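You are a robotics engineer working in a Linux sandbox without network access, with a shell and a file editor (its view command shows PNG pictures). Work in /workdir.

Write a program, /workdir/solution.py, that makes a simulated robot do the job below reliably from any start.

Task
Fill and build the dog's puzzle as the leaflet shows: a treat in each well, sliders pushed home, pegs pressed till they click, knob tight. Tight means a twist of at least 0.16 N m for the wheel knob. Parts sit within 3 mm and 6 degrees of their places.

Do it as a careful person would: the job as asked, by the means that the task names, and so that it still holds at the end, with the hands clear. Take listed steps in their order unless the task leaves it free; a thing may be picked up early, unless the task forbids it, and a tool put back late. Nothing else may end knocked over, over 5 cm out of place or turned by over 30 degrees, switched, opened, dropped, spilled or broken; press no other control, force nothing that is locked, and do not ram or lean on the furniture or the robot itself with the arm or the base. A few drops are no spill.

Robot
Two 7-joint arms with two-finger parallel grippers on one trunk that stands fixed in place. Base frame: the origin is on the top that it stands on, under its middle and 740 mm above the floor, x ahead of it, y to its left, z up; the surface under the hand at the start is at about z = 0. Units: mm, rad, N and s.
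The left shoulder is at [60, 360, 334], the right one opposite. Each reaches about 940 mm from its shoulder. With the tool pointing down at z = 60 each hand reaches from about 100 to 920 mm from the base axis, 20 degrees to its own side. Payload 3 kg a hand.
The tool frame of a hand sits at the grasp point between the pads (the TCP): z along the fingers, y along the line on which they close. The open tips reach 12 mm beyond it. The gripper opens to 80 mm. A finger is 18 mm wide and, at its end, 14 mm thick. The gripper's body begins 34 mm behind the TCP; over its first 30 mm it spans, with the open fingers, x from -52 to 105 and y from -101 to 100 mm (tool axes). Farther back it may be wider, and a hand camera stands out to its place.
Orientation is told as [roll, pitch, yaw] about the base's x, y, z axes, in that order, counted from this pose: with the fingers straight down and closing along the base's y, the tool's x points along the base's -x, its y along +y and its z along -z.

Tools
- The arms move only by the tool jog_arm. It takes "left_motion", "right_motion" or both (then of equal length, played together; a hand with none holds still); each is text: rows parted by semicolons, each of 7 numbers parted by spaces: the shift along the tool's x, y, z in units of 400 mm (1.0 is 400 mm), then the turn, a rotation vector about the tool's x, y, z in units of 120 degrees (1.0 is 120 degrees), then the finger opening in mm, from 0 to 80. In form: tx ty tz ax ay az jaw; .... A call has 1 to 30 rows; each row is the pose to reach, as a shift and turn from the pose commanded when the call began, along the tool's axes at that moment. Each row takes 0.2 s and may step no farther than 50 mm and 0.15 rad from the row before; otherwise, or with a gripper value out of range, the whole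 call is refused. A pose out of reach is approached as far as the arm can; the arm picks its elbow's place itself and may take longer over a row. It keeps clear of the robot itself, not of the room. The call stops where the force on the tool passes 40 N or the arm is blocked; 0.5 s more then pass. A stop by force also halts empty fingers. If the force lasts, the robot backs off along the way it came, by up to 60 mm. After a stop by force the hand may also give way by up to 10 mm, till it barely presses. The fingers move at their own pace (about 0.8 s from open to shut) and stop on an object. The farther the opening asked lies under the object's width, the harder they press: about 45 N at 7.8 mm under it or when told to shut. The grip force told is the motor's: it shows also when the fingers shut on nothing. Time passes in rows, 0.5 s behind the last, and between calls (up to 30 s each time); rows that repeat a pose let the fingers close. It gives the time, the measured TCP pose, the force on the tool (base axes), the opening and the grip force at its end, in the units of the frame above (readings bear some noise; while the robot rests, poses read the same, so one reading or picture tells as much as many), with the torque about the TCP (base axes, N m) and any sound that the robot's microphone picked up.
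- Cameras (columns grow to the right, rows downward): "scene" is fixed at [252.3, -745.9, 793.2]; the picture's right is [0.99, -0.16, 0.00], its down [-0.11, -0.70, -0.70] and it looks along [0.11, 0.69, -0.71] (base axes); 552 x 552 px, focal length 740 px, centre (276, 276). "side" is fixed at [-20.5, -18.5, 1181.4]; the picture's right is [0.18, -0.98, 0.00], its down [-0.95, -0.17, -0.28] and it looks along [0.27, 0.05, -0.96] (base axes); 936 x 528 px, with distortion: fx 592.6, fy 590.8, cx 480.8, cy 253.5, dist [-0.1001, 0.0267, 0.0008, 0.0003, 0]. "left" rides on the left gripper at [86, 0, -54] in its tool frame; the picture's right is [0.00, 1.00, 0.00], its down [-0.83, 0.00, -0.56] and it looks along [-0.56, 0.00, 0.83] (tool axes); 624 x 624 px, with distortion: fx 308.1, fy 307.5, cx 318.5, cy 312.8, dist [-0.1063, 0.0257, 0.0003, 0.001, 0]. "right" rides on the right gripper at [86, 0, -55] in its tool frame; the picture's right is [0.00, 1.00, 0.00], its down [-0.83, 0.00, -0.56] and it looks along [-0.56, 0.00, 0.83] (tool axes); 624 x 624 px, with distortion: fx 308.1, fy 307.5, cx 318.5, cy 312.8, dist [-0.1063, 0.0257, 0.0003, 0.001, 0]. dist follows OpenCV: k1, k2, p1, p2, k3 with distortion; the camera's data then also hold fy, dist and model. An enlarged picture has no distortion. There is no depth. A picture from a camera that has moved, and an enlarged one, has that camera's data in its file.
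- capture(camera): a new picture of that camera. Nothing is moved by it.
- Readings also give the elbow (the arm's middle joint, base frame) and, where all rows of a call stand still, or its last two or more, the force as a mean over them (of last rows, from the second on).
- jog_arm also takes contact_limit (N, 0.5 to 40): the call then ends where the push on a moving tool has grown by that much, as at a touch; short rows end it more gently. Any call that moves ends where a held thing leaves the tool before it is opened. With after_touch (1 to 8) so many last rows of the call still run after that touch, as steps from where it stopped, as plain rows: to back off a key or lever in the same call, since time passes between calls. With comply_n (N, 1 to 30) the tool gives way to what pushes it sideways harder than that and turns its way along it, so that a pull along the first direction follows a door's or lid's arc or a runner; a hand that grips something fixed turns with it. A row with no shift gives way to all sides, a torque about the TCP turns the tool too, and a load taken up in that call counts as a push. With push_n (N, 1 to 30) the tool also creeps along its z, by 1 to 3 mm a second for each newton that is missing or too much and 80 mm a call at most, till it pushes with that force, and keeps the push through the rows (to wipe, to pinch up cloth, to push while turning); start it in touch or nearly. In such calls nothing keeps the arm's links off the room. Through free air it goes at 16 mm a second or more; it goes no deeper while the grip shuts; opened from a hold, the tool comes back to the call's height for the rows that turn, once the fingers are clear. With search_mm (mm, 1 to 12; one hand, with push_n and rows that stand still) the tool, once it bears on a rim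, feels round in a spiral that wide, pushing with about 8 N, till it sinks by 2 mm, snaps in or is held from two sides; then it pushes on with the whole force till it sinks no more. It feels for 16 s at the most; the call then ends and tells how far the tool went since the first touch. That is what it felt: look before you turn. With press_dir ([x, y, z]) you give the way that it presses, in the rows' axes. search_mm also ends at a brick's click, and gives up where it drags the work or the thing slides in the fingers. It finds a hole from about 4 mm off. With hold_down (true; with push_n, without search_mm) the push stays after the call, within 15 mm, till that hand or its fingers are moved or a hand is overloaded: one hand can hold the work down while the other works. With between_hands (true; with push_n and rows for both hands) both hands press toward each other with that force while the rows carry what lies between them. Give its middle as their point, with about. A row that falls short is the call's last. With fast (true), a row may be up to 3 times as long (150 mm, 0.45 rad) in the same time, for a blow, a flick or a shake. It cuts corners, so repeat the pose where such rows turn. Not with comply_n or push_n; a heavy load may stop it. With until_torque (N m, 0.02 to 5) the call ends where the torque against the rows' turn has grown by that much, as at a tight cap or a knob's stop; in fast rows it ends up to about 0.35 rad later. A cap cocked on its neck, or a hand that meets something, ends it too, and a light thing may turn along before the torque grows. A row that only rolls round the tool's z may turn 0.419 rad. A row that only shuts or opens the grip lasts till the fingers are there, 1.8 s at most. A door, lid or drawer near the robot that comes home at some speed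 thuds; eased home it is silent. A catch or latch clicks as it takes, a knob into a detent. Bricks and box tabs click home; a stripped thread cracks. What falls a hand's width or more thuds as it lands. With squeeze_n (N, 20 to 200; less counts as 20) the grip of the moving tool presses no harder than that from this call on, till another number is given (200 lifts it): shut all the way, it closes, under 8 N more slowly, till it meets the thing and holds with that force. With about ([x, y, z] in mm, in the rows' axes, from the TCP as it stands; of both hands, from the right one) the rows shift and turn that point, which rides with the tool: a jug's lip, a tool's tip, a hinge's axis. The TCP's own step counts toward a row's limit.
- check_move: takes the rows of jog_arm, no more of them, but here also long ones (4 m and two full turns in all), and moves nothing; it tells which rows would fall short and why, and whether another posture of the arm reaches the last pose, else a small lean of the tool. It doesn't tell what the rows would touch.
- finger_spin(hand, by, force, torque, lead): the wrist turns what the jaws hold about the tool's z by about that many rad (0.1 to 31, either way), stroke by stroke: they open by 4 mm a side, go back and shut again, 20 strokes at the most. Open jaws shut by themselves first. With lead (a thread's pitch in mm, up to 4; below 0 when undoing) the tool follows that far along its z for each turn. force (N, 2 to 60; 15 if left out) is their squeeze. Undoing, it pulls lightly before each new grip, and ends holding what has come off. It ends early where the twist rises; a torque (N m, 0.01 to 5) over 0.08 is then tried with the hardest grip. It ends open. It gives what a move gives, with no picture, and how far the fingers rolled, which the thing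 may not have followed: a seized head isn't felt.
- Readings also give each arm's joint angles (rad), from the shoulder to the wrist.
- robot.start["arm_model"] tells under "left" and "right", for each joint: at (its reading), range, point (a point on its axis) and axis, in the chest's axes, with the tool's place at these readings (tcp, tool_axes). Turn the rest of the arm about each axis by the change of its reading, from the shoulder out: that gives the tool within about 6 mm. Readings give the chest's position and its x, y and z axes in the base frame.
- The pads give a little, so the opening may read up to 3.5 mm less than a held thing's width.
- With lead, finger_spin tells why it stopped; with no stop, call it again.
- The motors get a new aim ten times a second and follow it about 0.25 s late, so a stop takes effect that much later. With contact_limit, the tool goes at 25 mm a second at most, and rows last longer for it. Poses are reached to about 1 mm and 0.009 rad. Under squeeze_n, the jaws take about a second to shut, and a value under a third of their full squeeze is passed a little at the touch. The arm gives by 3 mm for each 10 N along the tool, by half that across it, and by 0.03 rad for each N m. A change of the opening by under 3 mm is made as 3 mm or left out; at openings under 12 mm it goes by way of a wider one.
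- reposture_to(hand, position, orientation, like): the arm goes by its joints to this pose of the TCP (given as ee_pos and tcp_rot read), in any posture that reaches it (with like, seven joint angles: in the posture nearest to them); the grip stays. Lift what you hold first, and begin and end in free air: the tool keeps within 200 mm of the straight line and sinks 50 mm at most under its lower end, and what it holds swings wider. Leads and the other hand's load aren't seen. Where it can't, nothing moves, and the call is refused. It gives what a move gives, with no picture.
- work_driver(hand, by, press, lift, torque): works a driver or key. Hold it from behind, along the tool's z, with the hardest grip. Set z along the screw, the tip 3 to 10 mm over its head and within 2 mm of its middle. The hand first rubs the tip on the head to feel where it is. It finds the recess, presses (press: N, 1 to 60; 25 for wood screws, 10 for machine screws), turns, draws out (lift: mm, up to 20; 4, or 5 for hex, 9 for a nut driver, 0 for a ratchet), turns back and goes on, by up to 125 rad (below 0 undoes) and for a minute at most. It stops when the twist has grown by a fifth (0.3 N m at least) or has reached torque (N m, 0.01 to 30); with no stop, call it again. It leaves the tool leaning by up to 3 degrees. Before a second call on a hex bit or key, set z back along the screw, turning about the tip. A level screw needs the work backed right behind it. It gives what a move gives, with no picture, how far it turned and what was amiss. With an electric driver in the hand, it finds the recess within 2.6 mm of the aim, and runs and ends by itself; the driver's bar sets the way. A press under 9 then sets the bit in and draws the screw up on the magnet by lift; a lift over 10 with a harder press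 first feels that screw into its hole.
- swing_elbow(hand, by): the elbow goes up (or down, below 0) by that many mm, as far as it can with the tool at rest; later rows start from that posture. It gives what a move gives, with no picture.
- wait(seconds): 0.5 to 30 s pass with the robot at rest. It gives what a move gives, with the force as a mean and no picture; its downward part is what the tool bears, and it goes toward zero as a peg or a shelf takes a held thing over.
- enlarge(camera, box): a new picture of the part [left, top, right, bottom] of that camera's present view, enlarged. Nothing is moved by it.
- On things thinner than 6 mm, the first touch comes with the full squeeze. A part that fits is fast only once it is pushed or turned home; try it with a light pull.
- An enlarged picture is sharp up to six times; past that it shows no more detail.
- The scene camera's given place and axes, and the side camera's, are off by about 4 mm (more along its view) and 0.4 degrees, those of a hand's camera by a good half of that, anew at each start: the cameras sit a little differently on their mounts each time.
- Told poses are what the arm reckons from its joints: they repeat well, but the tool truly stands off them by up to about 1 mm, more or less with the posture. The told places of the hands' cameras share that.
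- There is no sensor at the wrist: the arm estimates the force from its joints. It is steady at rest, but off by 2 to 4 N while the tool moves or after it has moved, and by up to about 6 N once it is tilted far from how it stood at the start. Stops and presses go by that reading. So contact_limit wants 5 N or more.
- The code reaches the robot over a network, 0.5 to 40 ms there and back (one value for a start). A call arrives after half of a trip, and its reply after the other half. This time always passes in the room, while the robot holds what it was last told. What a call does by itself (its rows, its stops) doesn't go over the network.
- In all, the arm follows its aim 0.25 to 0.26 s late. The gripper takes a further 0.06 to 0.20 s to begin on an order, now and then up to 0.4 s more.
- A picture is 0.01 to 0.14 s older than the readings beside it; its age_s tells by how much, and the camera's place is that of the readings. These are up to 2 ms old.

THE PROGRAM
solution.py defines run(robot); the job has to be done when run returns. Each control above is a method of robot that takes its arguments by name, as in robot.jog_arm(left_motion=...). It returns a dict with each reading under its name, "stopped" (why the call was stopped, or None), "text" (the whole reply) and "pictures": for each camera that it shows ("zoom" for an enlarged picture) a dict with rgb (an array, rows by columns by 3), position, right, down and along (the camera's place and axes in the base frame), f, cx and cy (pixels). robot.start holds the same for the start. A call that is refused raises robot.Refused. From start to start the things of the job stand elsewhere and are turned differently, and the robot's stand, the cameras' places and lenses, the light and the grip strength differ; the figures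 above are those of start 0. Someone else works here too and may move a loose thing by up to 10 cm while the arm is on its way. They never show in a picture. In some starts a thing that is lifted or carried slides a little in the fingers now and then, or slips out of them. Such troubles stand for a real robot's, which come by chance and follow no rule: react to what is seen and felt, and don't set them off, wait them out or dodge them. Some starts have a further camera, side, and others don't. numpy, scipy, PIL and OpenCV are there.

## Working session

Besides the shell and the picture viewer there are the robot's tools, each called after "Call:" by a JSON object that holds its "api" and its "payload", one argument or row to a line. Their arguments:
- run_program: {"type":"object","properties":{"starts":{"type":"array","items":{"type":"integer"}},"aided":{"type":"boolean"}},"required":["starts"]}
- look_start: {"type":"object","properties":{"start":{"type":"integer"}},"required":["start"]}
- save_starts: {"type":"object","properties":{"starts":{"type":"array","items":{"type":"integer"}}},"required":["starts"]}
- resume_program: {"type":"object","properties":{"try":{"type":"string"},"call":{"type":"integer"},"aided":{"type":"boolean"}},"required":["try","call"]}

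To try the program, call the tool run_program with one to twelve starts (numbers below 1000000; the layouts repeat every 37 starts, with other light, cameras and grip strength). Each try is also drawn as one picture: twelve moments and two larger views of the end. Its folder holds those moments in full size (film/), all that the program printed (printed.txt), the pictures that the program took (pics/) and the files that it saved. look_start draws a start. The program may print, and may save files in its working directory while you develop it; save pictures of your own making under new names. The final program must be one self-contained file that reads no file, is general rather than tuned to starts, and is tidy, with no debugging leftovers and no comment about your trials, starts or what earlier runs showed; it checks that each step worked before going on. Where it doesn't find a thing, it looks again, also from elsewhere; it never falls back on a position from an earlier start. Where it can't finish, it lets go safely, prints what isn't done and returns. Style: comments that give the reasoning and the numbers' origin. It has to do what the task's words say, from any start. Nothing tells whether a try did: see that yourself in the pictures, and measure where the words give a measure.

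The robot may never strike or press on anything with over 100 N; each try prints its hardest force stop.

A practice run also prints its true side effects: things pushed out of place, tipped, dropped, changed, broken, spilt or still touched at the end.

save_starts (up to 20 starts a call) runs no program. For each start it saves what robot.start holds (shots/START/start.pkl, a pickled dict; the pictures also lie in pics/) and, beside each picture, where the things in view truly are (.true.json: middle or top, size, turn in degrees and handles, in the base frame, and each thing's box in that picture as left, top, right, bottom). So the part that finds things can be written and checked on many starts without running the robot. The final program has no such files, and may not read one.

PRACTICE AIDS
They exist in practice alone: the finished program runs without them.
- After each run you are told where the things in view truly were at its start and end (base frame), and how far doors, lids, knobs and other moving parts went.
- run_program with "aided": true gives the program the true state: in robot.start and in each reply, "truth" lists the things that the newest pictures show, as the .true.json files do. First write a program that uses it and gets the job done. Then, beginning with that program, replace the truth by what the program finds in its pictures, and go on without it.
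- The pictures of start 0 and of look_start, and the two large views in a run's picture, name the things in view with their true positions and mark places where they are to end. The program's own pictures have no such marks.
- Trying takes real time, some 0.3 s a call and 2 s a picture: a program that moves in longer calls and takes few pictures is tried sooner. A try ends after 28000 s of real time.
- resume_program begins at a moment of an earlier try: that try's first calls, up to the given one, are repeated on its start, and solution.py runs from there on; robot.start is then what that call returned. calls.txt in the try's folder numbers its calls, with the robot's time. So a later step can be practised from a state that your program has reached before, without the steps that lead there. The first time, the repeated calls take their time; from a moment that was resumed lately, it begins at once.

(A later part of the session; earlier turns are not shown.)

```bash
        """Picks a thing up for a goal. Gives the hand, and the stopover if one is needed."""
        looker = None  # the hand that has just had a close look at the thing
        for _ in range(10):
            plan = self.planner(thing).plan(thing, goal)
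            if plan and plan[1].hand is looker and plan[1].is_near():
                self.grip(plan[1], thing)
                return looker, plan[2]
            if not plan and looker:
                break
            if not plan:
                looker = self.viewpoint(thing.pose.middle)
            elif self.approach(plan[1], plan[1].width + APPROACH):
                looker = plan[1].hand
            else:
                continue
            self.see_again(looker, thing)
        raise Trouble(f"no hand can take the {thing.kind.name} where it lies")

    def grip(self, stance, thing):
        hand, name = stance.hand, thing.kind.name
        hand.jaw = stance.width + APPROACH
        top = max(body[:, 2].max() for body in thing.bodies())
        if self.lower(hand, stance.tool, top + 20) > 2:
            self.scene.loose.remove(thing)
            raise Trouble(f"the fingers met something on their way down to the {name}")
        # A treat is food: it gets the lightest squeeze that there is.
        hand.go(jaw=0, touching=True, squeeze_n=20 if name == "treat" else 40)
        self.scene.loose.remove(thing)
        # The pads give by up to 3.5 mm; any other opening means a miss or a wrong hold.
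        if not -4 < hand.gap - stance.width < 1.5:
            gap = hand.gap
            hand.go(jaw=min(80, max(gap, stance.width) + RELEASE), touching=True)
            raise Trouble(f"the fingers stopped at {gap:.0f} mm, not on the {name}")
        middle = hand.tool.to_own(thing.pose.middle) * [1, 0, 1]  # closing has centred it
        hand.load = Thing(thing.kind, Pose(middle, stance.tool.axes.T @ thing.pose.axes))
        hand.width = stance.width
        self.rise(hand, stance.hover + 10)
        self.check_grip(hand)

    def bring(self, hand, goal_now, on_board):
        """Carries the load to above its goal and gives the stance to put it there.

        The stance is worked out anew after each look, till the hand is already above it.
        """
        seen = False
        for _ in range(10):
            puts = self.planner().puts(hand, hand.load, hand.width, goal_now())
            if not puts:
                break
            put = min(puts, key=lambda stance: stance.cost + stance.effort)
            if seen and put.is_near():
                return put
            if self.approach(put):
                view = self.see_board(hand) if on_board else hand.look()
                seen = view is not None
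                if seen:
                    self.see_load(hand, view)
        raise Misfit(f"the {hand.load.kind.name} can't be put in its place as it is held")

    def let_go(self, hand, hover):
        hand.load = None
        hand.go(jaw=hand.width + RELEASE, touching=True)
        self.rise(hand, hover)

    def set_down(self, hand, stop=None):
        """Puts the load on the table, at a planned stopover or wherever there is room."""
        kind = hand.load.kind
        if stop is None:
            planner = self.planner()
            stop = next((goal for goal in planner.stopovers(kind, math.pi, hand.position)
                         if planner.puts(hand, hand.load, hand.width, goal)), None)
            if stop is None:
                raise Trouble(f"there is no place to set the {kind.name} down")
        put = self.bring(hand, lambda: stop, on_board=False)
        self.lower(hand, put.tool, put.tool.middle[2] + 15)
        pose = hand.carried.pose
        axes = pose.axes if stop.tilt else turn_z(pose.yaw if kind.period else 0)
        self.let_go(hand, put.hover)
        thing = Thing(kind, kind.resting(pose.middle, axes, 0))
        self.scene.loose.append(thing)
        self.see_again(hand, thing)
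        return thing

    def recover(self):
        """After trouble, lifts the hand at work straight up out of harm's way."""
        for hand in self.hands:
            hand.track()
            if hand.load and hand.gap < 5:
                hand.load = None
            self.rise(hand, 120)


E
cat > src/j_job.py <<'E'
# ---------------------------------------------------------------------------------------------
# The leaflet's steps
# ---------------------------------------------------------------------------------------------

@dataclass
class Place:
    """Where a part belongs: its foot in the board's frame."""
    name: str
    kind: Kind
    home: tuple
    entry: tuple  # where the hand lets it go, to be screwed, pushed or pressed home from there
    rim: float  # the height at which it may first touch something on its way down

    def thing(self, foot):
        return Thing(self.kind, self.kind.resting(foot, np.eye(3), foot[2]))


def leaflet_places():
    """In the leaflet's order. The wheel's window lies over the far well, along the board's y."""
    def place(name, kind, home, rim, entry=None):
        return Place(name, KINDS[kind], home, entry or home, rim)

    lips, sides = 41.0, list(zip(("first", "second"), CHANNELS))
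    stack = BOARD_TOP + np.cumsum([0, WHEEL.height, COLLAR.height])
    return [
        *(place(f"treat {number}", "treat", (*well, WELL_FLOOR), lips)
          for number, well in enumerate(WELLS, 1)),
        place("wheel", "wheel", (*POST, stack[0]), POST_TOP),
        place("collar", "collar", (*POST, stack[1]), POST_TOP),
        place("knob", "knob", (*POST, stack[2]), POST_TOP, (*POST, 70.0)),  # the thread's start
        # A slider drops in where the channel has no lips, short of the peg's hole.
        *(place(f"{side} slider", "slider", (x, SLIDER_HOME, BOARD_TOP), lips, (x, -45, BOARD_TOP))
          for side, x in sides),
        # A peg's 12 mm shank goes in freely but for the last 5.6 mm.
        *(place(f"{side} peg", "peg", (x, PEG_HOLE, BOARD_TOP - 12), lips,
                (x, PEG_HOLE, BOARD_TOP - 6)) for side, x in sides),
        *(place(f"{colour} cone", f"{colour} cone", (*well, BOARD_TOP - 7), BOARD_TOP)
          for colour, well in CONE_WELLS.items()),
    ]


PLACES = leaflet_places()
TRIES = 8
KNOB_TORQUE = 0.25  # N m: the 0.16 asked for, and half as much again for the reading's error
KNOB_PITCH = 1.25


class Job(Worker):
    """Does the leaflet's steps and checks each of them."""

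    def __init__(self, robot):
        super().__init__(robot)
        self.done = set()

    def goal(self, place):
        board, name = self.scene.board, place.kind.name
        goal = Goal(board.to_base(place.entry), board.yaw if place.kind.period else None)
        if name == "treat":
            # The fingers don't fit into a well, so a treat is let go in the well's mouth, or
            # between the lips of a channel, and falls the rest.
            goal.slack = BOARD_TOP + 6 - WELL_FLOOR
        elif name == "peg":
            goal.slack = 1.5
        elif name == "knob":  # the wrist has to turn it about its own axis
            goal.leans, goal.slop = (0, 0), 0.04
        return goal

    def fetch(self, place):
        """Gives a hand that holds the place's part in a way that suits the place."""
        for hand in self.hands:
            if hand.load:
                return hand
        kind, goal = place.kind, self.goal(place)
        if not any(thing.kind is kind for thing in self.scene.loose):
            self.search(kind)
        things = [thing for thing in self.scene.loose if thing.kind is kind]
        if not things:
            raise Trouble(f"no {kind.name} is to be seen")
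        plans = [self.planner(thing).plan(thing, goal, direct_only=True) for thing in things]
        thing = things[np.argmin([plan[0] if plan else math.inf for plan in plans])]
        for _ in range(4):
            hand, stop = self.take(thing, goal)
            if stop is None:
                return hand
            thing = self.set_down(hand, stop)
        raise Trouble(f"the {kind.name} can't be turned the right way")

    def feel_in(self, hand):
        """The part has met the rim: a light push in a spiral finds the way in."""
        hand.go(hold=1, push_n=8, search_mm=3.5, press_dir=(hand.aim_axes.T @ -UP).tolist())
        self.check_grip(hand)

    def insert(self, hand, place, last_resort):
        put = self.bring(hand, lambda: self.goal(place), on_board=True)
        name, seat = place.kind.name, put.tool.middle[2]
        off_axis = np.linalg.norm(hand.load.pose.middle[:2])
        if name == "knob" and off_axis > 1.5:
            raise Misfit(f"the knob sits {off_axis:.1f} mm off the wrist's axis")
        foot = hand.load.kind.resting(put.tool.middle, np.eye(3), 0).middle[2]
        foot = put.tool.to_base(hand.load.pose.middle)[2] - foot
        short = self.lower(hand, put.tool, seat + max(0, place.rim - foot) + 4)
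        # The spiral can turn the wheel, whose window matters, so that gets a new look first.
        if short > 1.5 and name != "treat" and (name != "wheel" or last_resort):
            self.feel_in(hand)
            short = hand.position[2] - seat
        if short > 2.0:
            raise Trouble(f"the {name} stays {short:.0f} mm above its seat")
        self.scene.placed[place.name] = place.thing(place.entry)
        if name == "knob":  # half a turn makes the thread take before the fingers let go
            hand.go(hold=1, push_n=6)
            hand.load = None
            hand.call("finger_spin", by=3.0, force=15, torque=KNOB_TORQUE, lead=KNOB_PITCH)
            hand.jaw = hand.gap
            self.rise(hand, put.hover)
        else:
            self.let_go(hand, put.hover)
        return hand

    def measure(self, place, hand=None, view=None):
        """Looks at a part on the board and gives its pose in the board's frame.

        A part that is not seen at its place counts as lost, to be searched for again.
        """
        scene, shape = self.scene, place.kind.shape
        for _ in range(3):
            thing = Thing(place.kind, scene.placed[place.name].pose.carried_by(scene.board))
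            hand = hand or self.viewpoint(thing.pose.middle + shape.height / 2 * UP)
            view = view or self.see_board(hand)
            if view:
                thing = Thing(place.kind, scene.placed[place.name].pose.carried_by(scene.board))
                top = thing.pose.to_base(shape.rings[-1] * [0.75, 0.75, 1])
                steep = unit(view.camera.middle - thing.pose.middle)[2] > 0.7
                if steep and view.shows(top).all():
                    break
            hand = view = None
        else:
            raise Trouble(f"the {place.name} can't be checked")
        zoom = hand.zoom(view, thing.pose.middle, shape)
        freedom = shifts(2 * X_AXIS, 2 * Y_AXIS) + (swings(0.1 * UP) if place.kind.period else [])
        covers = [body for other in scene.placed_things() for body in other.bodies()
                  if apart(other.pose.middle, thing.pose.middle) < 5 and other.foot > thing.foot + 1]
        pose, score = fit([zoom], shape, thing.pose, freedom, (5, 2), covers,
                          above=min(BOARD_TOP + 0.5, top[0, 2] - 3))
        top += pose.middle - thing.pose.middle
        labels = zoom.labels[tuple(np.rint(zoom.project(top)).astype(int).clip(0, 623).T[::-1])]
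        colour = made_of(labels, *place.kind.materials).mean()
        self.note("measure", place.name, score, colour, pose.seen_from(scene.board))
        if score < 0.2 or (score < 0.4 and colour < 0.5):
            del scene.placed[place.name]
            raise Trouble(f"the {place.name} is not seen in its place")
        return pose.seen_from(scene.board)

    def finger_stance(self, points, axes, without=None):
        """The best way to hold the shut fingers at the first of these TCP places, and on at
        the others; points has one row of places for each of the axes."""
        placed = self.scene.placed
        kept, options = placed.pop(without, None), []
        planner = self.planner()
        if kept:
            placed[without] = kept
        for hand in self.hands:
            along = [planner.stances(hand, row, axes, 0, 0, 0.5) for row in points]
            options += [(max(stance.cost for stance in way) + way[0].effort, way)
                        for way in zip(*along) if all(way)]
        return min(options, key=lambda option: option[0])[1] if options else None

    def reach_with_fingers(self, ways, without):
        """Brings shut fingers above the start of the best of the ways, which follow the board."""
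        looker = None
        for _ in range(10):
            way = self.finger_stance(*ways(), without)
            if not way:
                break
            if way[0].hand is looker and way[0].is_near():
                return way
            if self.approach(way[0], 0):
                looker = way[0].hand if self.see_board(way[0].hand) else None
        raise Trouble(f"no hand reaches the {without}")

    def push_home(self, place, seen):
        """Pushes a slider by its handle from behind, which leaves it free to follow its rails."""
        x, handle = place.home[0], 12.8
        tips = BOARD_TOP + 14.5  # over the lips, and 12 mm down the handle

        def ways():
            board = self.scene.board
            axes = np.array([attitude(board.yaw + quarter * math.pi / 2, lean)
                             for quarter in range(4) for lean in GRIP_LEANS[[0, 1, 2, 3, 6]]])
            pads = np.einsum("nij,mj->nmi", axes, box((-9, 9), (-14, 14), spread(-9, 12)))
            heights = tips - pads[..., 2].min(1)
            bearing = pads[..., 2] + heights[:, None] < BOARD_TOP + SLIDER.height
            lead = np.where(bearing, pads @ board.axes[:, 1], -np.inf).max(1)
            return [board.to_base(np.column_stack([0 * lead + x, y - handle - lead, heights]))
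                    for y in (seen.middle[1] - 5, SLIDER_HOME)], axes

        start, end = self.reach_with_fingers(ways, place.name)
        hand, forward = start.hand, self.scene.board.axes[:, 1]
        if self.lower(hand, start.tool, start.tool.middle[2] + 18) > 2:
            raise Trouble(f"the fingers met something behind the {place.name}")
        # The board itself slides at 8 N, so the last stretch is slow and ends at a touch.
        if apart(start.tool.middle, end.tool.middle) > 8:
            hand.go(end.tool.middle - 4 * forward, step=5, touching=True, contact_limit=GUARD)
        hand.go(end.tool.middle + 1.2 * forward, step=1, touching=True, contact_limit=5)
        reached = SLIDER_HOME + min(0, (hand.position - end.tool.middle) @ forward)
        self.scene.placed[place.name] = place.thing((x, reached, BOARD_TOP))
        hand.go(hand.aim - 5 * forward)
        self.rise(hand, end.hover)
        return hand

    def press_home(self, place):
        """Presses a peg on its top till it clicks."""
        top = np.array(place.entry) + PEG.height * UP

        def ways():
            leans = [lean for _ in YAWS for lean in GRIP_LEANS[:3]]
            axes = np.array([attitude(YAWS[k // 3], lean) for k, lean in enumerate(leans)])
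            tips = np.array([[-9.0 * (lean > 0), 0, 12] for lean in leans])  # what touches first
            start = self.scene.board.to_base(top) - np.einsum("nij,nj->ni", axes, tips)
            return [start + 2 * UP, start - 6 * UP], axes

        start, end = self.reach_with_fingers(ways, place.name)
        hand = start.hand
        if self.lower(hand, start.tool, start.tool.middle[2] + 12) > 2:
            raise Trouble(f"the {place.name} stands too high to be in its hole")
        # The arm gives 3 mm for 10 N: aiming 6 mm under the seat presses with 20 N at the end
        # and with more before the click. The deeper aim comes close to the 40 N stop.
        for depth in (6, 10):
            reply = hand.go(end.tool.middle - depth * UP, step=1.5, touching=True)
            home = "snap" in reply["text"] or hand.position[2] < end.tool.middle[2] + 1
            if home or reply["stopped"]:
                break
        self.note("press", place.name, reply["text"], hand.position - end.tool.middle, hand.force)
        self.rise(hand, start.hover)
        if not home:
            raise Trouble(f"the {place.name} did not click")
        self.scene.placed[place.name] = place.thing(place.home)
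        return hand

    def regrip(self, place):
        """Brings open fingers straight down round a part that is on the post."""
        looker = None
        for _ in range(10):
            kept = self.scene.placed.pop(place.name)
            grips = self.planner().grips(Thing(place.kind, kept.pose.carried_by(self.scene.board)))
            self.scene.placed[place.name] = kept
            grip = next((grip for grip in grips if grip.tool.axes[2, 2] < -0.999), None)
            if grip is None:
                break
            if grip.hand is looker and grip.is_near():
                if self.lower(looker, grip.tool, POST_TOP + 35) > 2:
                    raise Trouble(f"the fingers met something beside the {place.name}")
                return grip
            if self.approach(grip, grip.width + APPROACH):
                looker = grip.hand if self.see_board(grip.hand) else None
        raise Trouble(f"no hand reaches the {place.name} from straight above")

    def turn_wheel(self, place, seen):
        grip = self.regrip(place)
        hand = grip.hand
        hand.width = grip.width
        hand.go(jaw=0, touching=True, squeeze_n=20)
        hand.go(axes=turn_z(-seen.yaw) @ hand.aim_axes, touching=True)
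        self.let_go(hand, grip.hover)
        return hand

    def tighten(self, place):
        """Screws the knob down its 8 mm of thread, some six turns, till the twist rises."""
        grip = self.regrip(place)
        hand = grip.hand
        hand.go(touching=True, squeeze_n=200)  # the last turn needs the hardest grip
        for _ in range(4):
            reply = hand.call("finger_spin", by=31.0, force=15, torque=KNOB_TORQUE, lead=KNOB_PITCH)
            self.note("spin", reply["text"], hand.position - grip.tool.middle)
            if "twist" in (reply["stopped"] or ""):
                break
        tight = "twist" in (reply["stopped"] or "")
        hand.jaw = min(80, hand.gap)
        self.rise(hand, grip.hover)
        if not tight:
            raise Trouble("the knob did not get tight")
        self.scene.placed[place.name] = place.thing(place.home)
        return hand

    def fill(self, place, attempt):
        """One step of the leaflet, taken up wherever an earlier attempt left it."""
        hand, name = None, place.kind.name
        if place.name not in self.scene.placed:
            hand = self.insert(self.fetch(place), place, last_resort=attempt >= 3)
        seen = self.measure(place, hand)
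        for _ in range(3):
            if name == "slider" and seen.middle[1] < SLIDER_HOME - 1.8:
                hand = self.push_home(place, seen)
            elif name == "wheel" and abs(seen.yaw) > 0.05:  # half of the 6 degrees allowed
                hand = self.turn_wheel(place, seen)
            elif name in ("peg", "knob") and self.scene.placed[place.name].foot > place.home[2] + 1:
                hand = self.press_home(place) if name == "peg" else self.tighten(place)
            else:
                break
            seen = self.measure(place, hand)
        # A part that sits too high also seems shifted, by half as much, to a slanting camera.
        off = apart(seen.middle, place.home)
        if off > (4.5 if name == "treat" else 2.5):
            raise Trouble(f"the {place.name} is {off:.1f} mm off its place")

    def persist(self, what, step):
        """Runs a step till it works. Nothing is assumed after trouble: the next try looks anew."""
        for attempt in range(TRIES):
            try:
                return step(attempt)
            except (Trouble, self.link.robot.Refused) as trouble:
                print(f"{what}: {trouble}")
                self.tidy_up(isinstance(trouble, Misfit))
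        raise Trouble(f"{what} failed {TRIES} times")

    def tidy_up(self, unload):
        try:
            self.recover()
            for hand in self.hands:
                if hand.load and unload:
                    self.set_down(hand)
        except (Trouble, self.link.robot.Refused) as trouble:
            print(trouble)

    def note(self, *what):
        pass

    def work(self):
        self.persist("looking round", lambda attempt: self.get_bearings(25.0 * (attempt % 4)))
        for place in PLACES:
            self.persist(place.name, lambda attempt: self.fill(place, attempt))
            self.done.add(place.name)


def run(robot):
    job = Job(robot)
    try:
        job.work()
    except Trouble as trouble:
        print(f"Giving up: {trouble}")
    finally:
        job.tidy_up(unload=True)
        for hand in job.hands:
            job.park(hand)
    left = [place.name for place in PLACES if place.name not in job.done]
    print("Not done: " + ", ".join(left) if left else "The puzzle is filled and built.")
E
python3 - <<'E'
p='/workdir/src/a_head.py'; s=open(p).read()
s=s.replace('''tries anew."""
''','''tries anew."""


class Misfit(Trouble):
    """A hand holds its load in a way that won't do; it has to be set down and taken again."""
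''')
open(p,'w').write(s)
p='/workdir/src/h_plan.py'; s=open(p).read()
a=s.index("    def holds(self):"); b=s.index("    def developed")
s=s[:a]+'''    def covers(self):
        return self.carried.bodies() if self.load else []

'''+s[b:]
s=s.replace('''        return Pose(np.array([*self.tool.middle[:2], self.hover]), self.tool.axes)
''','''        return Pose(np.array([*self.tool.middle[:2], self.hover]), self.tool.axes)

    @property
    def effort(self):
        """A small charge for the time to get there, which also keeps a plan from wavering."""
        turned = abs(self.roll - self.hand.read("joint angles")[6])
        return 0.5 if self.hand.parked else 0.1 * turned + 0.15 * (not self.is_near())

    def is_near(self):
        """Whether the hand is above it already, within 15 mm and 0.15 rad."""
        return (apart(self.hand.position, self.tool.middle) < 15
                and abs(self.hand.position[2] - self.hover) < 30
                and np.linalg.norm(rotvec_of(self.hand.axes.T @ self.tool.axes)) < 0.15)
''')
a=s.index("        for stance in found:  # small charges"); b=s.index("        return sorted(found, key=lambda stance: stance.cost)")
s=s[:a]+"        for stance in found:\n            stance.cost += stance.effort\n"+s[b:]
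open(p,'w').write(s)
p='/workdir/src/g_scene.py'; s=open(p).read()
s=s.replace('''    def floors(self, place):''','''    def twin(self, thing):
        """Whether a thing that is already known takes up the same room."""
        return any(np.linalg.norm(other.pose.middle - thing.pose.middle) < 12
                   for other in self.loose + self.placed_things() if other.kind is thing.kind)

    def floors(self, place):''')
open(p,'w').write(s)
E
sed -i 's/\[a-i\]_/[a-j]_/' tmp/vz.py
cat > dev/wrap.py <<'E'


# ======================= development wrapper =======================
import sys, pickle, time, traceback
_N=[0]; _K={}
def _t(): return _K['link'].readings['clock']
def _r(x,n=1): return np.round(np.asarray(x,float),n).tolist()
def _ps(p): return f"{_r(p.middle)} yaw {math.degrees(p.yaw):.1f} tilt {math.degrees(p.tilt):.0f} dir {math.degrees(heading(p.axes[:,2])):.0f}"
def _tool(p):
    y,l=yaw_and_lean(p.axes); return f"{_r(p.middle)} yaw {math.degrees(y):.0f} lean {math.degrees(l):.0f}"
def _log(*a): print(f"[{_t():6.1f}]",*[(_ps(x) if isinstance(x,Pose) else round(float(x),2) if isinstance(x,(float,np.floating)) else _r(x) if isinstance(x,np.ndarray) else _short(x) if isinstance(x,str) else x) for x in a])
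def _short(t):
    return ' | '.join(l for l in t.split('\n') if not l.startswith(('left_','right_','chest','clock')) and 'joints allow' not in l)[:300]
def _truth(name,near):
    key={'treat':'treat','wheel':'window wheel'}.get(name,name)
    T=sorted([t for t in _K['link'].readings.get('truth') or [] if key in t['name']],key=lambda t:apart(t['centre'],near))[:1]
    return [(t['centre'],t['yaw'],t['tilt']) for t in T]
_li=Link.__init__
def _linit(s,robot): _li(s,robot); _K['link']=s
Link.__init__=_linit
_lc=Link.call
def _lcall(s,tool,**a):
    r=_lc(s,tool,**a); _K['calls']=_K.get('calls',0)+1
    if tool not in('capture','enlarge'):
        t=_short(r['text']); t=' | '.join(p for p in t.split(' | ') if not p.startswith('stops so far'))
        h=a.get('hand') or ('left' if 'left_motion' in a else 'right')
        if t or tool!='jog_arm': _log('      call',tool,h,{k:v for k,v in a.items() if 'motion' not in k and k not in('like','hand')},t,'at',r[h+'_ee_pos'],'F',r[h+'_contact_force'],'q3',r[h+'_joint angles'][2])
    return r
Link.call=_lcall
_hd=Hand.developed
def _dev(s,p,measure_wood=False):
    v=_hd(s,p,measure_wood); _N[0]+=1; v.n=_N[0]
    if SAVE:
        d={k:x for k,x in p.items() if k!='rgb'}; L=s.link.readings
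        d.update(ee=L[s.name+'_ee_pos'],rot=L[s.name+'_tcp_rot'],gap=s.gap,mount=s.mount,wood=s.wood,hand=s.name,jpg=cv2.imencode('.jpg',p['rgb'][...,::-1],[1,95])[1])
        pickle.dump(d,open(f'v{_N[0]:03d}.pkl','wb'))
    return v
Hand.developed=_dev
_loc=locate
def locate(view,kind,guess,floors,covers=(),known=None):
    t0=time.process_time(); t=_loc(view,kind,guess,floors,covers,known)
    _log('   locate',f'v{view.n}',kind.name,np.asarray(guess),'->',*((t.pose,t.edges,t.cover,_truth(kind.name,t.pose.middle)) if t else (None,)),f'{time.process_time()-t0:.1f}s')
    _K.setdefault('loc',[]).append((view.n,kind.name,np.asarray(guess),floors,(known.middle,known.axes) if known else None,(t.pose.middle,t.pose.axes) if t else None))
    pickle.dump(_K['loc'],open('loc.pkl','wb'))
    return t
_fb=Scene.fit_board
def _fitb(s,views,board,reaches,covers=()):
    b,sc=_fb(s,views,board,reaches,covers); _log('   board',[v.n for v in views],b.middle[:2],math.degrees(b.yaw),'score',sc,'moved',(b.middle-board.middle)[:2],_truth('board',b.middle)); return b,sc
Scene.fit_board=_fitb
_ft=fit
def fit(*a,**k):
    r=_ft(*a,**k); _K['score']=r[1]; return r
def _wrap(cls,name,before=None,after=None):
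    f=getattr(cls,name)
    def g(s,*a,**k):
        x=before(s,*a,**k) if before else None
        r=f(s,*a,**k)
        if after: after(s,r,x,*a,**k)
        return r
    setattr(cls,name,g)
_wrap(Worker,'see_load',lambda s,h,v:h.load.pose,lambda s,r,x,h,v:_log('   load',f'v{_N[0]}',h.load.pose.middle,'change',h.load.pose.middle-x.middle,np.degrees(rotvec_of(h.load.pose.axes@x.axes.T)),'score',_K['score'],'base',h.carried.pose,_truth(h.load.kind.name,h.position)))
_wrap(Worker,'approach',None,lambda s,r,x,st,*a:_log('  approach',st.hand.name,_tool(st.tool),'hover',st.hover,'cost',st.cost,'ok' if r else 'REFUSED','q3',st.hand.read('joint angles')[2]))
_wrap(Worker,'lower',None,lambda s,r,x,h,tool,c:_log('  lower',h.name,'err',h.position-tool.middle,'F',h.force))
_wrap(Worker,'grip',None,lambda s,r,x,st,t:_log('  grip',t.kind.name,'gap',st.hand.gap,'load',st.hand.load.pose.middle))
_wrap(Worker,'calibrate',None,lambda s,r,x,h:_log('calibrated',h.name,_r(h.mount[:3]),_r(np.degrees(h.mount[3:]),2),s.scene.board))
_wrap(Job,'fill',lambda s,p,a:_log('====',p.name,'attempt',a,'call',_K.get('calls')))
_pl=Planner.plan
def _plan(s,thing,goal,direct_only=False):
    t0=time.process_time(); r=_pl(s,thing,goal,direct_only)
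    if not direct_only: _log('  plan',thing.kind.name,thing.pose,'->',r and (round(r[0],2),r[1].hand.name,r[2] and (_r(r[2].foot),r[2].tilt,r[2].heading)),f'{time.process_time()-t0:.1f}s')
    return r
Planner.plan=_plan
Job.note=lambda s,*a:_log('  note',f'v{_N[0]}',*a,*( _truth(a[1].split(' ',1)[-1] if 'treat' not in a[1] else 'treat',s.scene.board.to_base(a[-1].middle)) if a[0]=='measure' else ()))
def _dump(s,name='scene.pkl'):
    S=s.scene; P=lambda p:p and (p.middle,p.axes)
    pickle.dump(dict(table=np.packbits(S.table),board=P(S.board),pad=P(S.pad),rack=P(S.rack),leaflet=S.leaflet,loose=[(t.kind.name,P(t.pose)) for t in S.loose],placed={k:(t.kind.name,P(t.pose)) for k,t in S.placed.items()},mounts=[h.mount for h in s.hands],woods=[h.wood for h in s.hands]),open(name,'wb'))
_wrap(Worker,'get_bearings',None,lambda s,r,x,*a:(_dump(s),_log('missing',{k.name:s.scene.missing(k) for k in KINDS.values() if s.scene.missing(k)})))
_wrap(Job,'fill',lambda s,p,a:_dump(s,f"scene_{p.name.replace(' ','_')}.pkl"))
_run=run
def run(robot):
    out=sys.stdout; sys.stdout=open('log.txt','w',buffering=1)
    try: MAIN(robot)
    except Exception: traceback.print_exc(file=sys.stdout); traceback.print_exc(file=out)
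    _log('end')
    sys.stdout=out
    print(''.join(l for l in open('log.txt') if not l.startswith('['))[-1200:],'t',_t())
SAVE=True; MAIN=_run
E
cat > dev/build.sh <<'E'
#!/bin/bash
# build.sh [extra files]: with arguments a development build, without the final one
cd /workdir; cat src/[a-z]_*.py "$@" > solution.py; python3 -m py_compile solution.py && awk 'length>100{print FILENAME": "FNR": "length}' src/*.py
E
chmod +x dev/build.sh
cat > dev/m_survey.py <<'E'
def MAIN(robot):
    job=Job(robot); job.persist("looking round", lambda attempt: job.get_bearings(25.0 * (attempt % 4)))
    h=job.hands[1]
    for p,y in(([100,0,30],0),([110,0,60],math.pi/2),([100,-40,53],math.pi/2),([130,-40,53],math.pi/2)):
        print(p,y,_short(robot.check_move(**h.rows([(np.array([300,-50,150.]),attitude(y),30),(np.array(p,float),attitude(y),30)]))['text']))
E
dev/build.sh dev/wrap.py dev/m_survey.py
```

```text
src/j_job.py: 141: 101
```

Call:
{"api": "run_program", "payload": {
  "starts": [0,9,17,20],
  "aided": true
}}

```text
start 0: the program ran to its end; ended at 54 s after 82 calls; force stops 0; side effects: none; picture: runs/017_start0/film.png
truly, at the start (base frame, mm): puzzle board middle [388.0, 20.0, 37.0], turned -90.0 degrees; round dog treat middle [565.0, 263.0, 8.0], turned 44.0 degrees; round dog treat middle [369.0, 200.0, 11.0], turned -3.0 degrees; round dog treat middle [570.0, 72.0, 8.0], turned 163.0 degrees; round dog treat middle [138.0, 262.0, 8.0], turned -97.0 degrees; round dog treat middle [184.0, 343.0, 8.0], turned -36.0 degrees; round dog treat middle [479.0, 378.0, 8.0], turned -174.0 degrees; round dog treat middle [214.0, 102.0, 8.0], turned 12.0 degrees; round dog treat middle [234.0, 54.0, 8.0], turned 79.0 degrees; window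 wheel middle [479.0, 261.0, 11.0], turned -86.0 degrees; wheel collar middle [575.0, 531.0, 5.0], turned -65.0 degrees; puzzle slider middle [537.0, -69.0, 14.0], turned -169.0 degrees; puzzle slider middle [378.0, -194.0, 14.0], turned 78.0 degrees; red cone middle [555.0, -332.0, 21.0], turned 95.0 degrees; yellow cone middle [538.0, -207.0, 21.0], turned 9.0 degrees; blue cone middle [296.0, -319.0, 21.0], turned 71.0 degrees
truly, at the end (base frame, mm): puzzle board middle [388.0, 20.0, 37.0], turned -90.0 degrees; round dog treat middle [565.0, 263.0, 8.0], turned 44.0 degrees; round dog treat middle [369.0, 200.0, 11.0], turned -3.0 degrees; round dog treat middle [570.0, 72.0, 8.0], turned 163.0 degrees; round dog treat middle [138.0, 262.0, 8.0], turned -97.0 degrees; round dog treat middle [184.0, 343.0, 8.0], turned -36.0 degrees; round dog treat middle [479.0, 378.0, 8.0], turned -174.0 degrees; round dog treat middle [214.0, 102.0, 8.0], turned 12.0 degrees; round dog treat middle [234.0, 54.0, 8.0], turned 79.0 degrees; window wheel middle [479.0, 261.0, 11.0], turned -86.0 degrees; wheel collar middle [575.0, 531.0, 5.0], turned -65.0 degrees; puzzle slider middle [537.0, -69.0, 14.0], turned -169.0 degrees; puzzle slider middle [378.0, -194.0, 14.0], turned 78.0 degrees; red cone middle [555.0, -332.0, 21.0], turned 95.0 degrees; yellow cone middle [538.0, -207.0, 21.0], turned 9.0 degrees; blue cone middle [296.0, -319.0, 21.0], turned 71.0 degrees
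 t 53.4

start 9: the program ran to its end; ended at 130 s after 135 calls; force stops 0; side effects: none; picture: runs/017_start9/film.png
truly, at the start (base frame, mm): puzzle board middle [326.0, 163.0, 37.0], turned 179.0 degrees; round dog treat middle [281.0, 431.0, 16.0], turned -79.0 degrees; round dog treat middle [405.0, 619.0, 8.0], turned 10.0 degrees; round dog treat middle [393.0, 501.0, 8.0], turned -24.0 degrees; round dog treat middle [425.0, 705.0, 8.0], turned 89.0 degrees; round dog treat middle [561.0, 399.0, 8.0], turned 117.0 degrees; round dog treat middle [546.0, 286.0, 8.0], turned -52.0 degrees; round dog treat middle [595.0, 140.0, 8.0], turned 172.0 degrees; round dog treat middle [362.0, 387.0, 11.0], turned 176.0 degrees; window wheel middle [463.0, 415.0, 11.0], turned -93.0 degrees; wheel collar middle [555.0, 636.0, 5.0], turned 129.0 degrees; puzzle slider middle [382.0, -109.0, 14.0], turned 164.0 degrees; puzzle slider middle [172.0, -220.0, 14.0], turned 122.0 degrees; red cone middle [272.0, -136.0, 21.0], turned -176.0 degrees; yellow cone middle [232.0, -52.0, 21.0], turned -51.0 degrees; blue cone middle [320.0, -230.0, 21.0], turned 39.0 degrees
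truly, at the end (base frame, mm): puzzle board middle [326.0, 163.0, 37.0], turned 179.0 degrees; round dog treat middle [281.0, 431.0, 16.0], turned -79.0 degrees; round dog treat middle [405.0, 619.0, 8.0], turned 10.0 degrees; round dog treat middle [393.0, 501.0, 8.0], turned -24.0 degrees; round dog treat middle [425.0, 705.0, 8.0], turned 89.0 degrees; round dog treat middle [561.0, 399.0, 8.0], turned 117.0 degrees; round dog treat middle [546.0, 286.0, 8.0], turned -52.0 degrees; round dog treat middle [595.0, 140.0, 8.0], turned 172.0 degrees; round dog treat middle [362.0, 387.0, 11.0], turned 176.0 degrees; window wheel middle [463.0, 415.0, 11.0], turned -93.0 degrees; wheel collar middle [555.0, 636.0, 5.0], turned 129.0 degrees; puzzle slider middle [382.0, -109.0, 14.0], turned 164.0 degrees; puzzle slider middle [172.0, -220.0, 14.0], turned 122.0 degrees; red cone middle [272.0, -136.0, 21.0], turned -176.0 degrees; yellow cone middle [232.0, -52.0, 21.0], turned -51.0 degrees; blue cone middle [320.0, -230.0, 21.0], turned 39.0 degrees
Traceback (most recent call last):
  File "solution.py", line 2202, in run
    try: MAIN(robot)
         ~~~~^^^^^^^
  File "solution.py", line 2209, in MAIN
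    job=Job(robot); job.persist("looking round", lambda attempt: job.get_bearings(25.0 * (attempt % 4)))
                    ~~~~~~~~~~~^^^^^^^^^^^^^^^^^^^^^^^^^^^^^^^^^^^^^^^^^^^^^^^^^^^^^^^^^^^^^^^^^^^^^^^^^
  File "solution.py", line 2088, in persist
    raise Trouble(f"{what} failed {TRIES} times")
<run_path>.Trouble: looking round failed 8 times
looking round: the board is not seen well enough to calibrate the camera
looking round: the board is not seen well enough to calibrate the camera
looking round: the board is not seen well enough to calibrate the camera
looking round: the board is not seen well enough to calibrate the camera
looking round: the board is not seen well enough to calibrate the camera
looking round: the board is not seen well enough to calibrate the camera
looking round: the board is not seen well enough to calibrate the camera
looking round: the board is not seen well enough to calibrate the camera
Traceback (most recent call last):
  File "solution.py", line 2202, in run
    try: MAIN(robot)
         ~~~~^^^^^^^
  File "solution.py", line 2209, in MAIN
    job=Job(robot); job.persist("looking round", lambda attempt: job.get_bearings(25.0 * (attempt % 4)))
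                    ~~~~~~~~~~~^^^^^^^^^^^^^^^^^^^^^^^^^^^^^^^^^^^^^^^^^^^^^^^^^^^^^^^^^^^^^^^^^^^^^^^^^
  File "solution.py", line 2088, in persist
    raise Trouble(f"{what} failed {TRIES} times")
<run_path>.Trouble: looking round failed 8 times
 t 129.8

start 17: the program ran to its end; ended at 237 s after 229 calls; force stops 0; side effects: none; picture: runs/017_start17/film.png
truly, at the start (base frame, mm): puzzle board middle [274.0, -168.0, 37.0], turned -176.0 degrees; round dog treat middle [202.0, 368.0, 8.0], turned -2.0 degrees; round dog treat middle [316.0, 363.0, 8.0], turned -34.0 degrees; round dog treat middle [538.0, 334.0, 8.0], turned 88.0 degrees; round dog treat middle [351.0, 49.0, 8.0], turned 118.0 degrees; round dog treat middle [356.0, 430.0, 8.0], turned 153.0 degrees; round dog treat middle [179.0, 300.0, 16.0], turned -162.0 degrees; round dog treat middle [395.0, 163.0, 11.0], turned 21.0 degrees; round dog treat middle [220.0, 94.0, 11.0], turned -179.0 degrees; window wheel middle [467.0, 56.0, 11.0], turned -95.0 degrees; wheel collar middle [401.0, 145.0, 5.0], turned -117.0 degrees; puzzle slider middle [284.0, -344.0, 14.0], turned -104.0 degrees; puzzle slider middle [512.0, -157.0, 14.0], turned 156.0 degrees; red cone middle [652.0, -383.0, 21.0], turned 137.0 degrees; yellow cone middle [543.0, -328.0, 21.0], turned -6.0 degrees; blue cone middle [321.0, -410.0, 21.0], turned 156.0 degrees
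truly, at the end (base frame, mm): puzzle board middle [274.0, -168.0, 37.0], turned -176.0 degrees; round dog treat middle [202.0, 368.0, 8.0], turned -2.0 degrees; round dog treat middle [316.0, 363.0, 8.0], turned -34.0 degrees; round dog treat middle [538.0, 334.0, 8.0], turned 88.0 degrees; round dog treat middle [351.0, 49.0, 8.0], turned 118.0 degrees; round dog treat middle [356.0, 430.0, 8.0], turned 153.0 degrees; round dog treat middle [179.0, 300.0, 16.0], turned -162.0 degrees; round dog treat middle [395.0, 163.0, 11.0], turned 21.0 degrees; round dog treat middle [220.0, 94.0, 11.0], turned -179.0 degrees; window wheel middle [467.0, 56.0, 11.0], turned -95.0 degrees; wheel collar middle [401.0, 145.0, 5.0], turned -117.0 degrees; puzzle slider middle [284.0, -344.0, 14.0], turned -104.0 degrees; puzzle slider middle [512.0, -157.0, 14.0], turned 156.0 degrees; red cone middle [652.0, -383.0, 21.0], turned 137.0 degrees; yellow cone middle [543.0, -328.0, 21.0], turned -6.0 degrees; blue cone middle [321.0, -410.0, 21.0], turned 156.0 degrees
Traceback (most recent call last):
  File "solution.py", line 2202, in run
    try: MAIN(robot)
         ~~~~^^^^^^^
  File "solution.py", line 2209, in MAIN
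    job=Job(robot); job.persist("looking round", lambda attempt: job.get_bearings(25.0 * (attempt % 4)))
                    ~~~~~~~~~~~^^^^^^^^^^^^^^^^^^^^^^^^^^^^^^^^^^^^^^^^^^^^^^^^^^^^^^^^^^^^^^^^^^^^^^^^^
  File "solution.py", line 2088, in persist
    raise Trouble(f"{what} failed {TRIES} times")
<run_path>.Trouble: looking round failed 8 times
looking round: the board is not seen well enough to calibrate the camera
looking round: the board is not seen well enough to calibrate the camera
looking round: the board is not seen well enough to calibrate the camera
looking round: the board is not seen well enough to calibrate the camera
looking round: the board is not seen well enough to calibrate the camera
looking round: the board is not seen well enough to calibrate the camera
looking round: the board is not seen well enough to calibrate the camera
looking round: the board is not seen well enough to calibrate the camera
Traceback (most recent call last):
  File "solution.py", line 2202, in run
    try: MAIN(robot)
         ~~~~^^^^^^^
  File "solution.py", line 2209, in MAIN
    job=Job(robot); job.persist("looking round", lambda attempt: job.get_bearings(25.0 * (attempt % 4)))
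                    ~~~~~~~~~~~^^^^^^^^^^^^^^^^^^^^^^^^^^^^^^^^^^^^^^^^^^^^^^^^^^^^^^^^^^^^^^^^^^^^^^^^^
  File "solution.py", line 2088, in persist
    raise Trouble(f"{what} failed {TRIES} times")
<run_path>.Trouble: looking round failed 8 times
 t 237.4

start 20: the program ran to its end; ended at 43 s after 60 calls; force stops 0; side effects: none; picture: runs/017_start20/film.png
truly, at the start (base frame, mm): puzzle board middle [315.0, -210.0, 37.0], turned -85.0 degrees; round dog treat middle [390.0, 290.0, 8.0], turned -88.0 degrees; round dog treat middle [176.0, 113.0, 8.0], turned -12.0 degrees; round dog treat middle [287.0, 51.0, 16.0], turned -46.0 degrees; round dog treat middle [272.0, 252.0, 11.0], turned -59.0 degrees; round dog treat middle [382.0, 42.0, 8.0], turned 82.0 degrees; round dog treat middle [344.0, 49.0, 11.0], turned -88.0 degrees; round dog treat middle [87.0, 215.0, 8.0], turned -90.0 degrees; round dog treat middle [332.0, 311.0, 8.0], turned -48.0 degrees; window wheel middle [566.0, 122.0, 11.0], turned 105.0 degrees; wheel collar middle [490.0, -84.0, 5.0], turned 170.0 degrees; puzzle slider middle [464.0, -517.0, 14.0], turned -167.0 degrees; puzzle slider middle [190.0, -582.0, 14.0], turned 76.0 degrees; red cone middle [334.0, -452.0, 21.0], turned -19.0 degrees; yellow cone middle [262.0, -461.0, 21.0], turned 28.0 degrees; blue cone middle [286.0, -577.0, 21.0], turned 110.0 degrees
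truly, at the end (base frame, mm): puzzle board middle [315.0, -210.0, 37.0], turned -85.0 degrees; round dog treat middle [390.0, 290.0, 8.0], turned -88.0 degrees; round dog treat middle [287.0, 51.0, 16.0], turned -46.0 degrees; round dog treat middle [272.0, 252.0, 11.0], turned -59.0 degrees; round dog treat middle [382.0, 42.0, 8.0], turned 82.0 degrees; round dog treat middle [344.0, 49.0, 11.0], turned -88.0 degrees; round dog treat middle [87.0, 215.0, 8.0], turned -90.0 degrees; round dog treat middle [332.0, 311.0, 8.0], turned -48.0 degrees; window wheel middle [566.0, 122.0, 11.0], turned 105.0 degrees; wheel collar middle [490.0, -84.0, 5.0], turned 170.0 degrees; puzzle slider middle [464.0, -517.0, 14.0], turned -167.0 degrees; puzzle slider middle [190.0, -582.0, 14.0], turned 76.0 degrees; red cone middle [334.0, -452.0, 21.0], turned -19.0 degrees; yellow cone middle [262.0, -461.0, 21.0], turned 28.0 degrees; blue cone middle [286.0, -577.0, 21.0], turned 110.0 degrees; wheel knob middle [394.0, 158.0, 10.0], turned 24.0 degrees
 t 42.9
```

```bash
cd /workdir; wc -l solution.py src/* dev/*; ls runs | tail -20; cat dev/build.sh
```

```text
  2212 solution.py
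    79 src/a_head.py
   225 src/b_motion.py
   133 src/c_shapes.py
   261 src/d_view.py
    60 src/e_colour.py
   152 src/f_find.py
   211 src/g_scene.py
   317 src/h_plan.py
   337 src/i_worker.py
   345 src/j_job.py
     3 dev/build.sh
     5 dev/m_survey.py
    87 dev/wrap.py
    83 dev/x1.py
    85 dev/x2.py
    14 dev/x3.py
    83 dev/x4.py
    98 dev/xlib.py
    13 dev/xsurvey.py
    33 dev/xutil.py
  4836 total
011_start20
011_start24
011_start9
013_start0
013_start111
013_start37
013_start74
014_start0
014_start111
014_start37
014_start74
015_start37
016_start0
016_start111
016_start37
016_start74
017_start0
017_start17
017_start20
017_start9
#!/bin/bash
# build.sh [extra files]: with arguments a development build, without the final one
cd /workdir; cat src/[a-z]_*.py "$@" > solution.py; python3 -m py_compile solution.py && awk 'length>100{print FILENAME": "FNR": "length}' src/*.py
```

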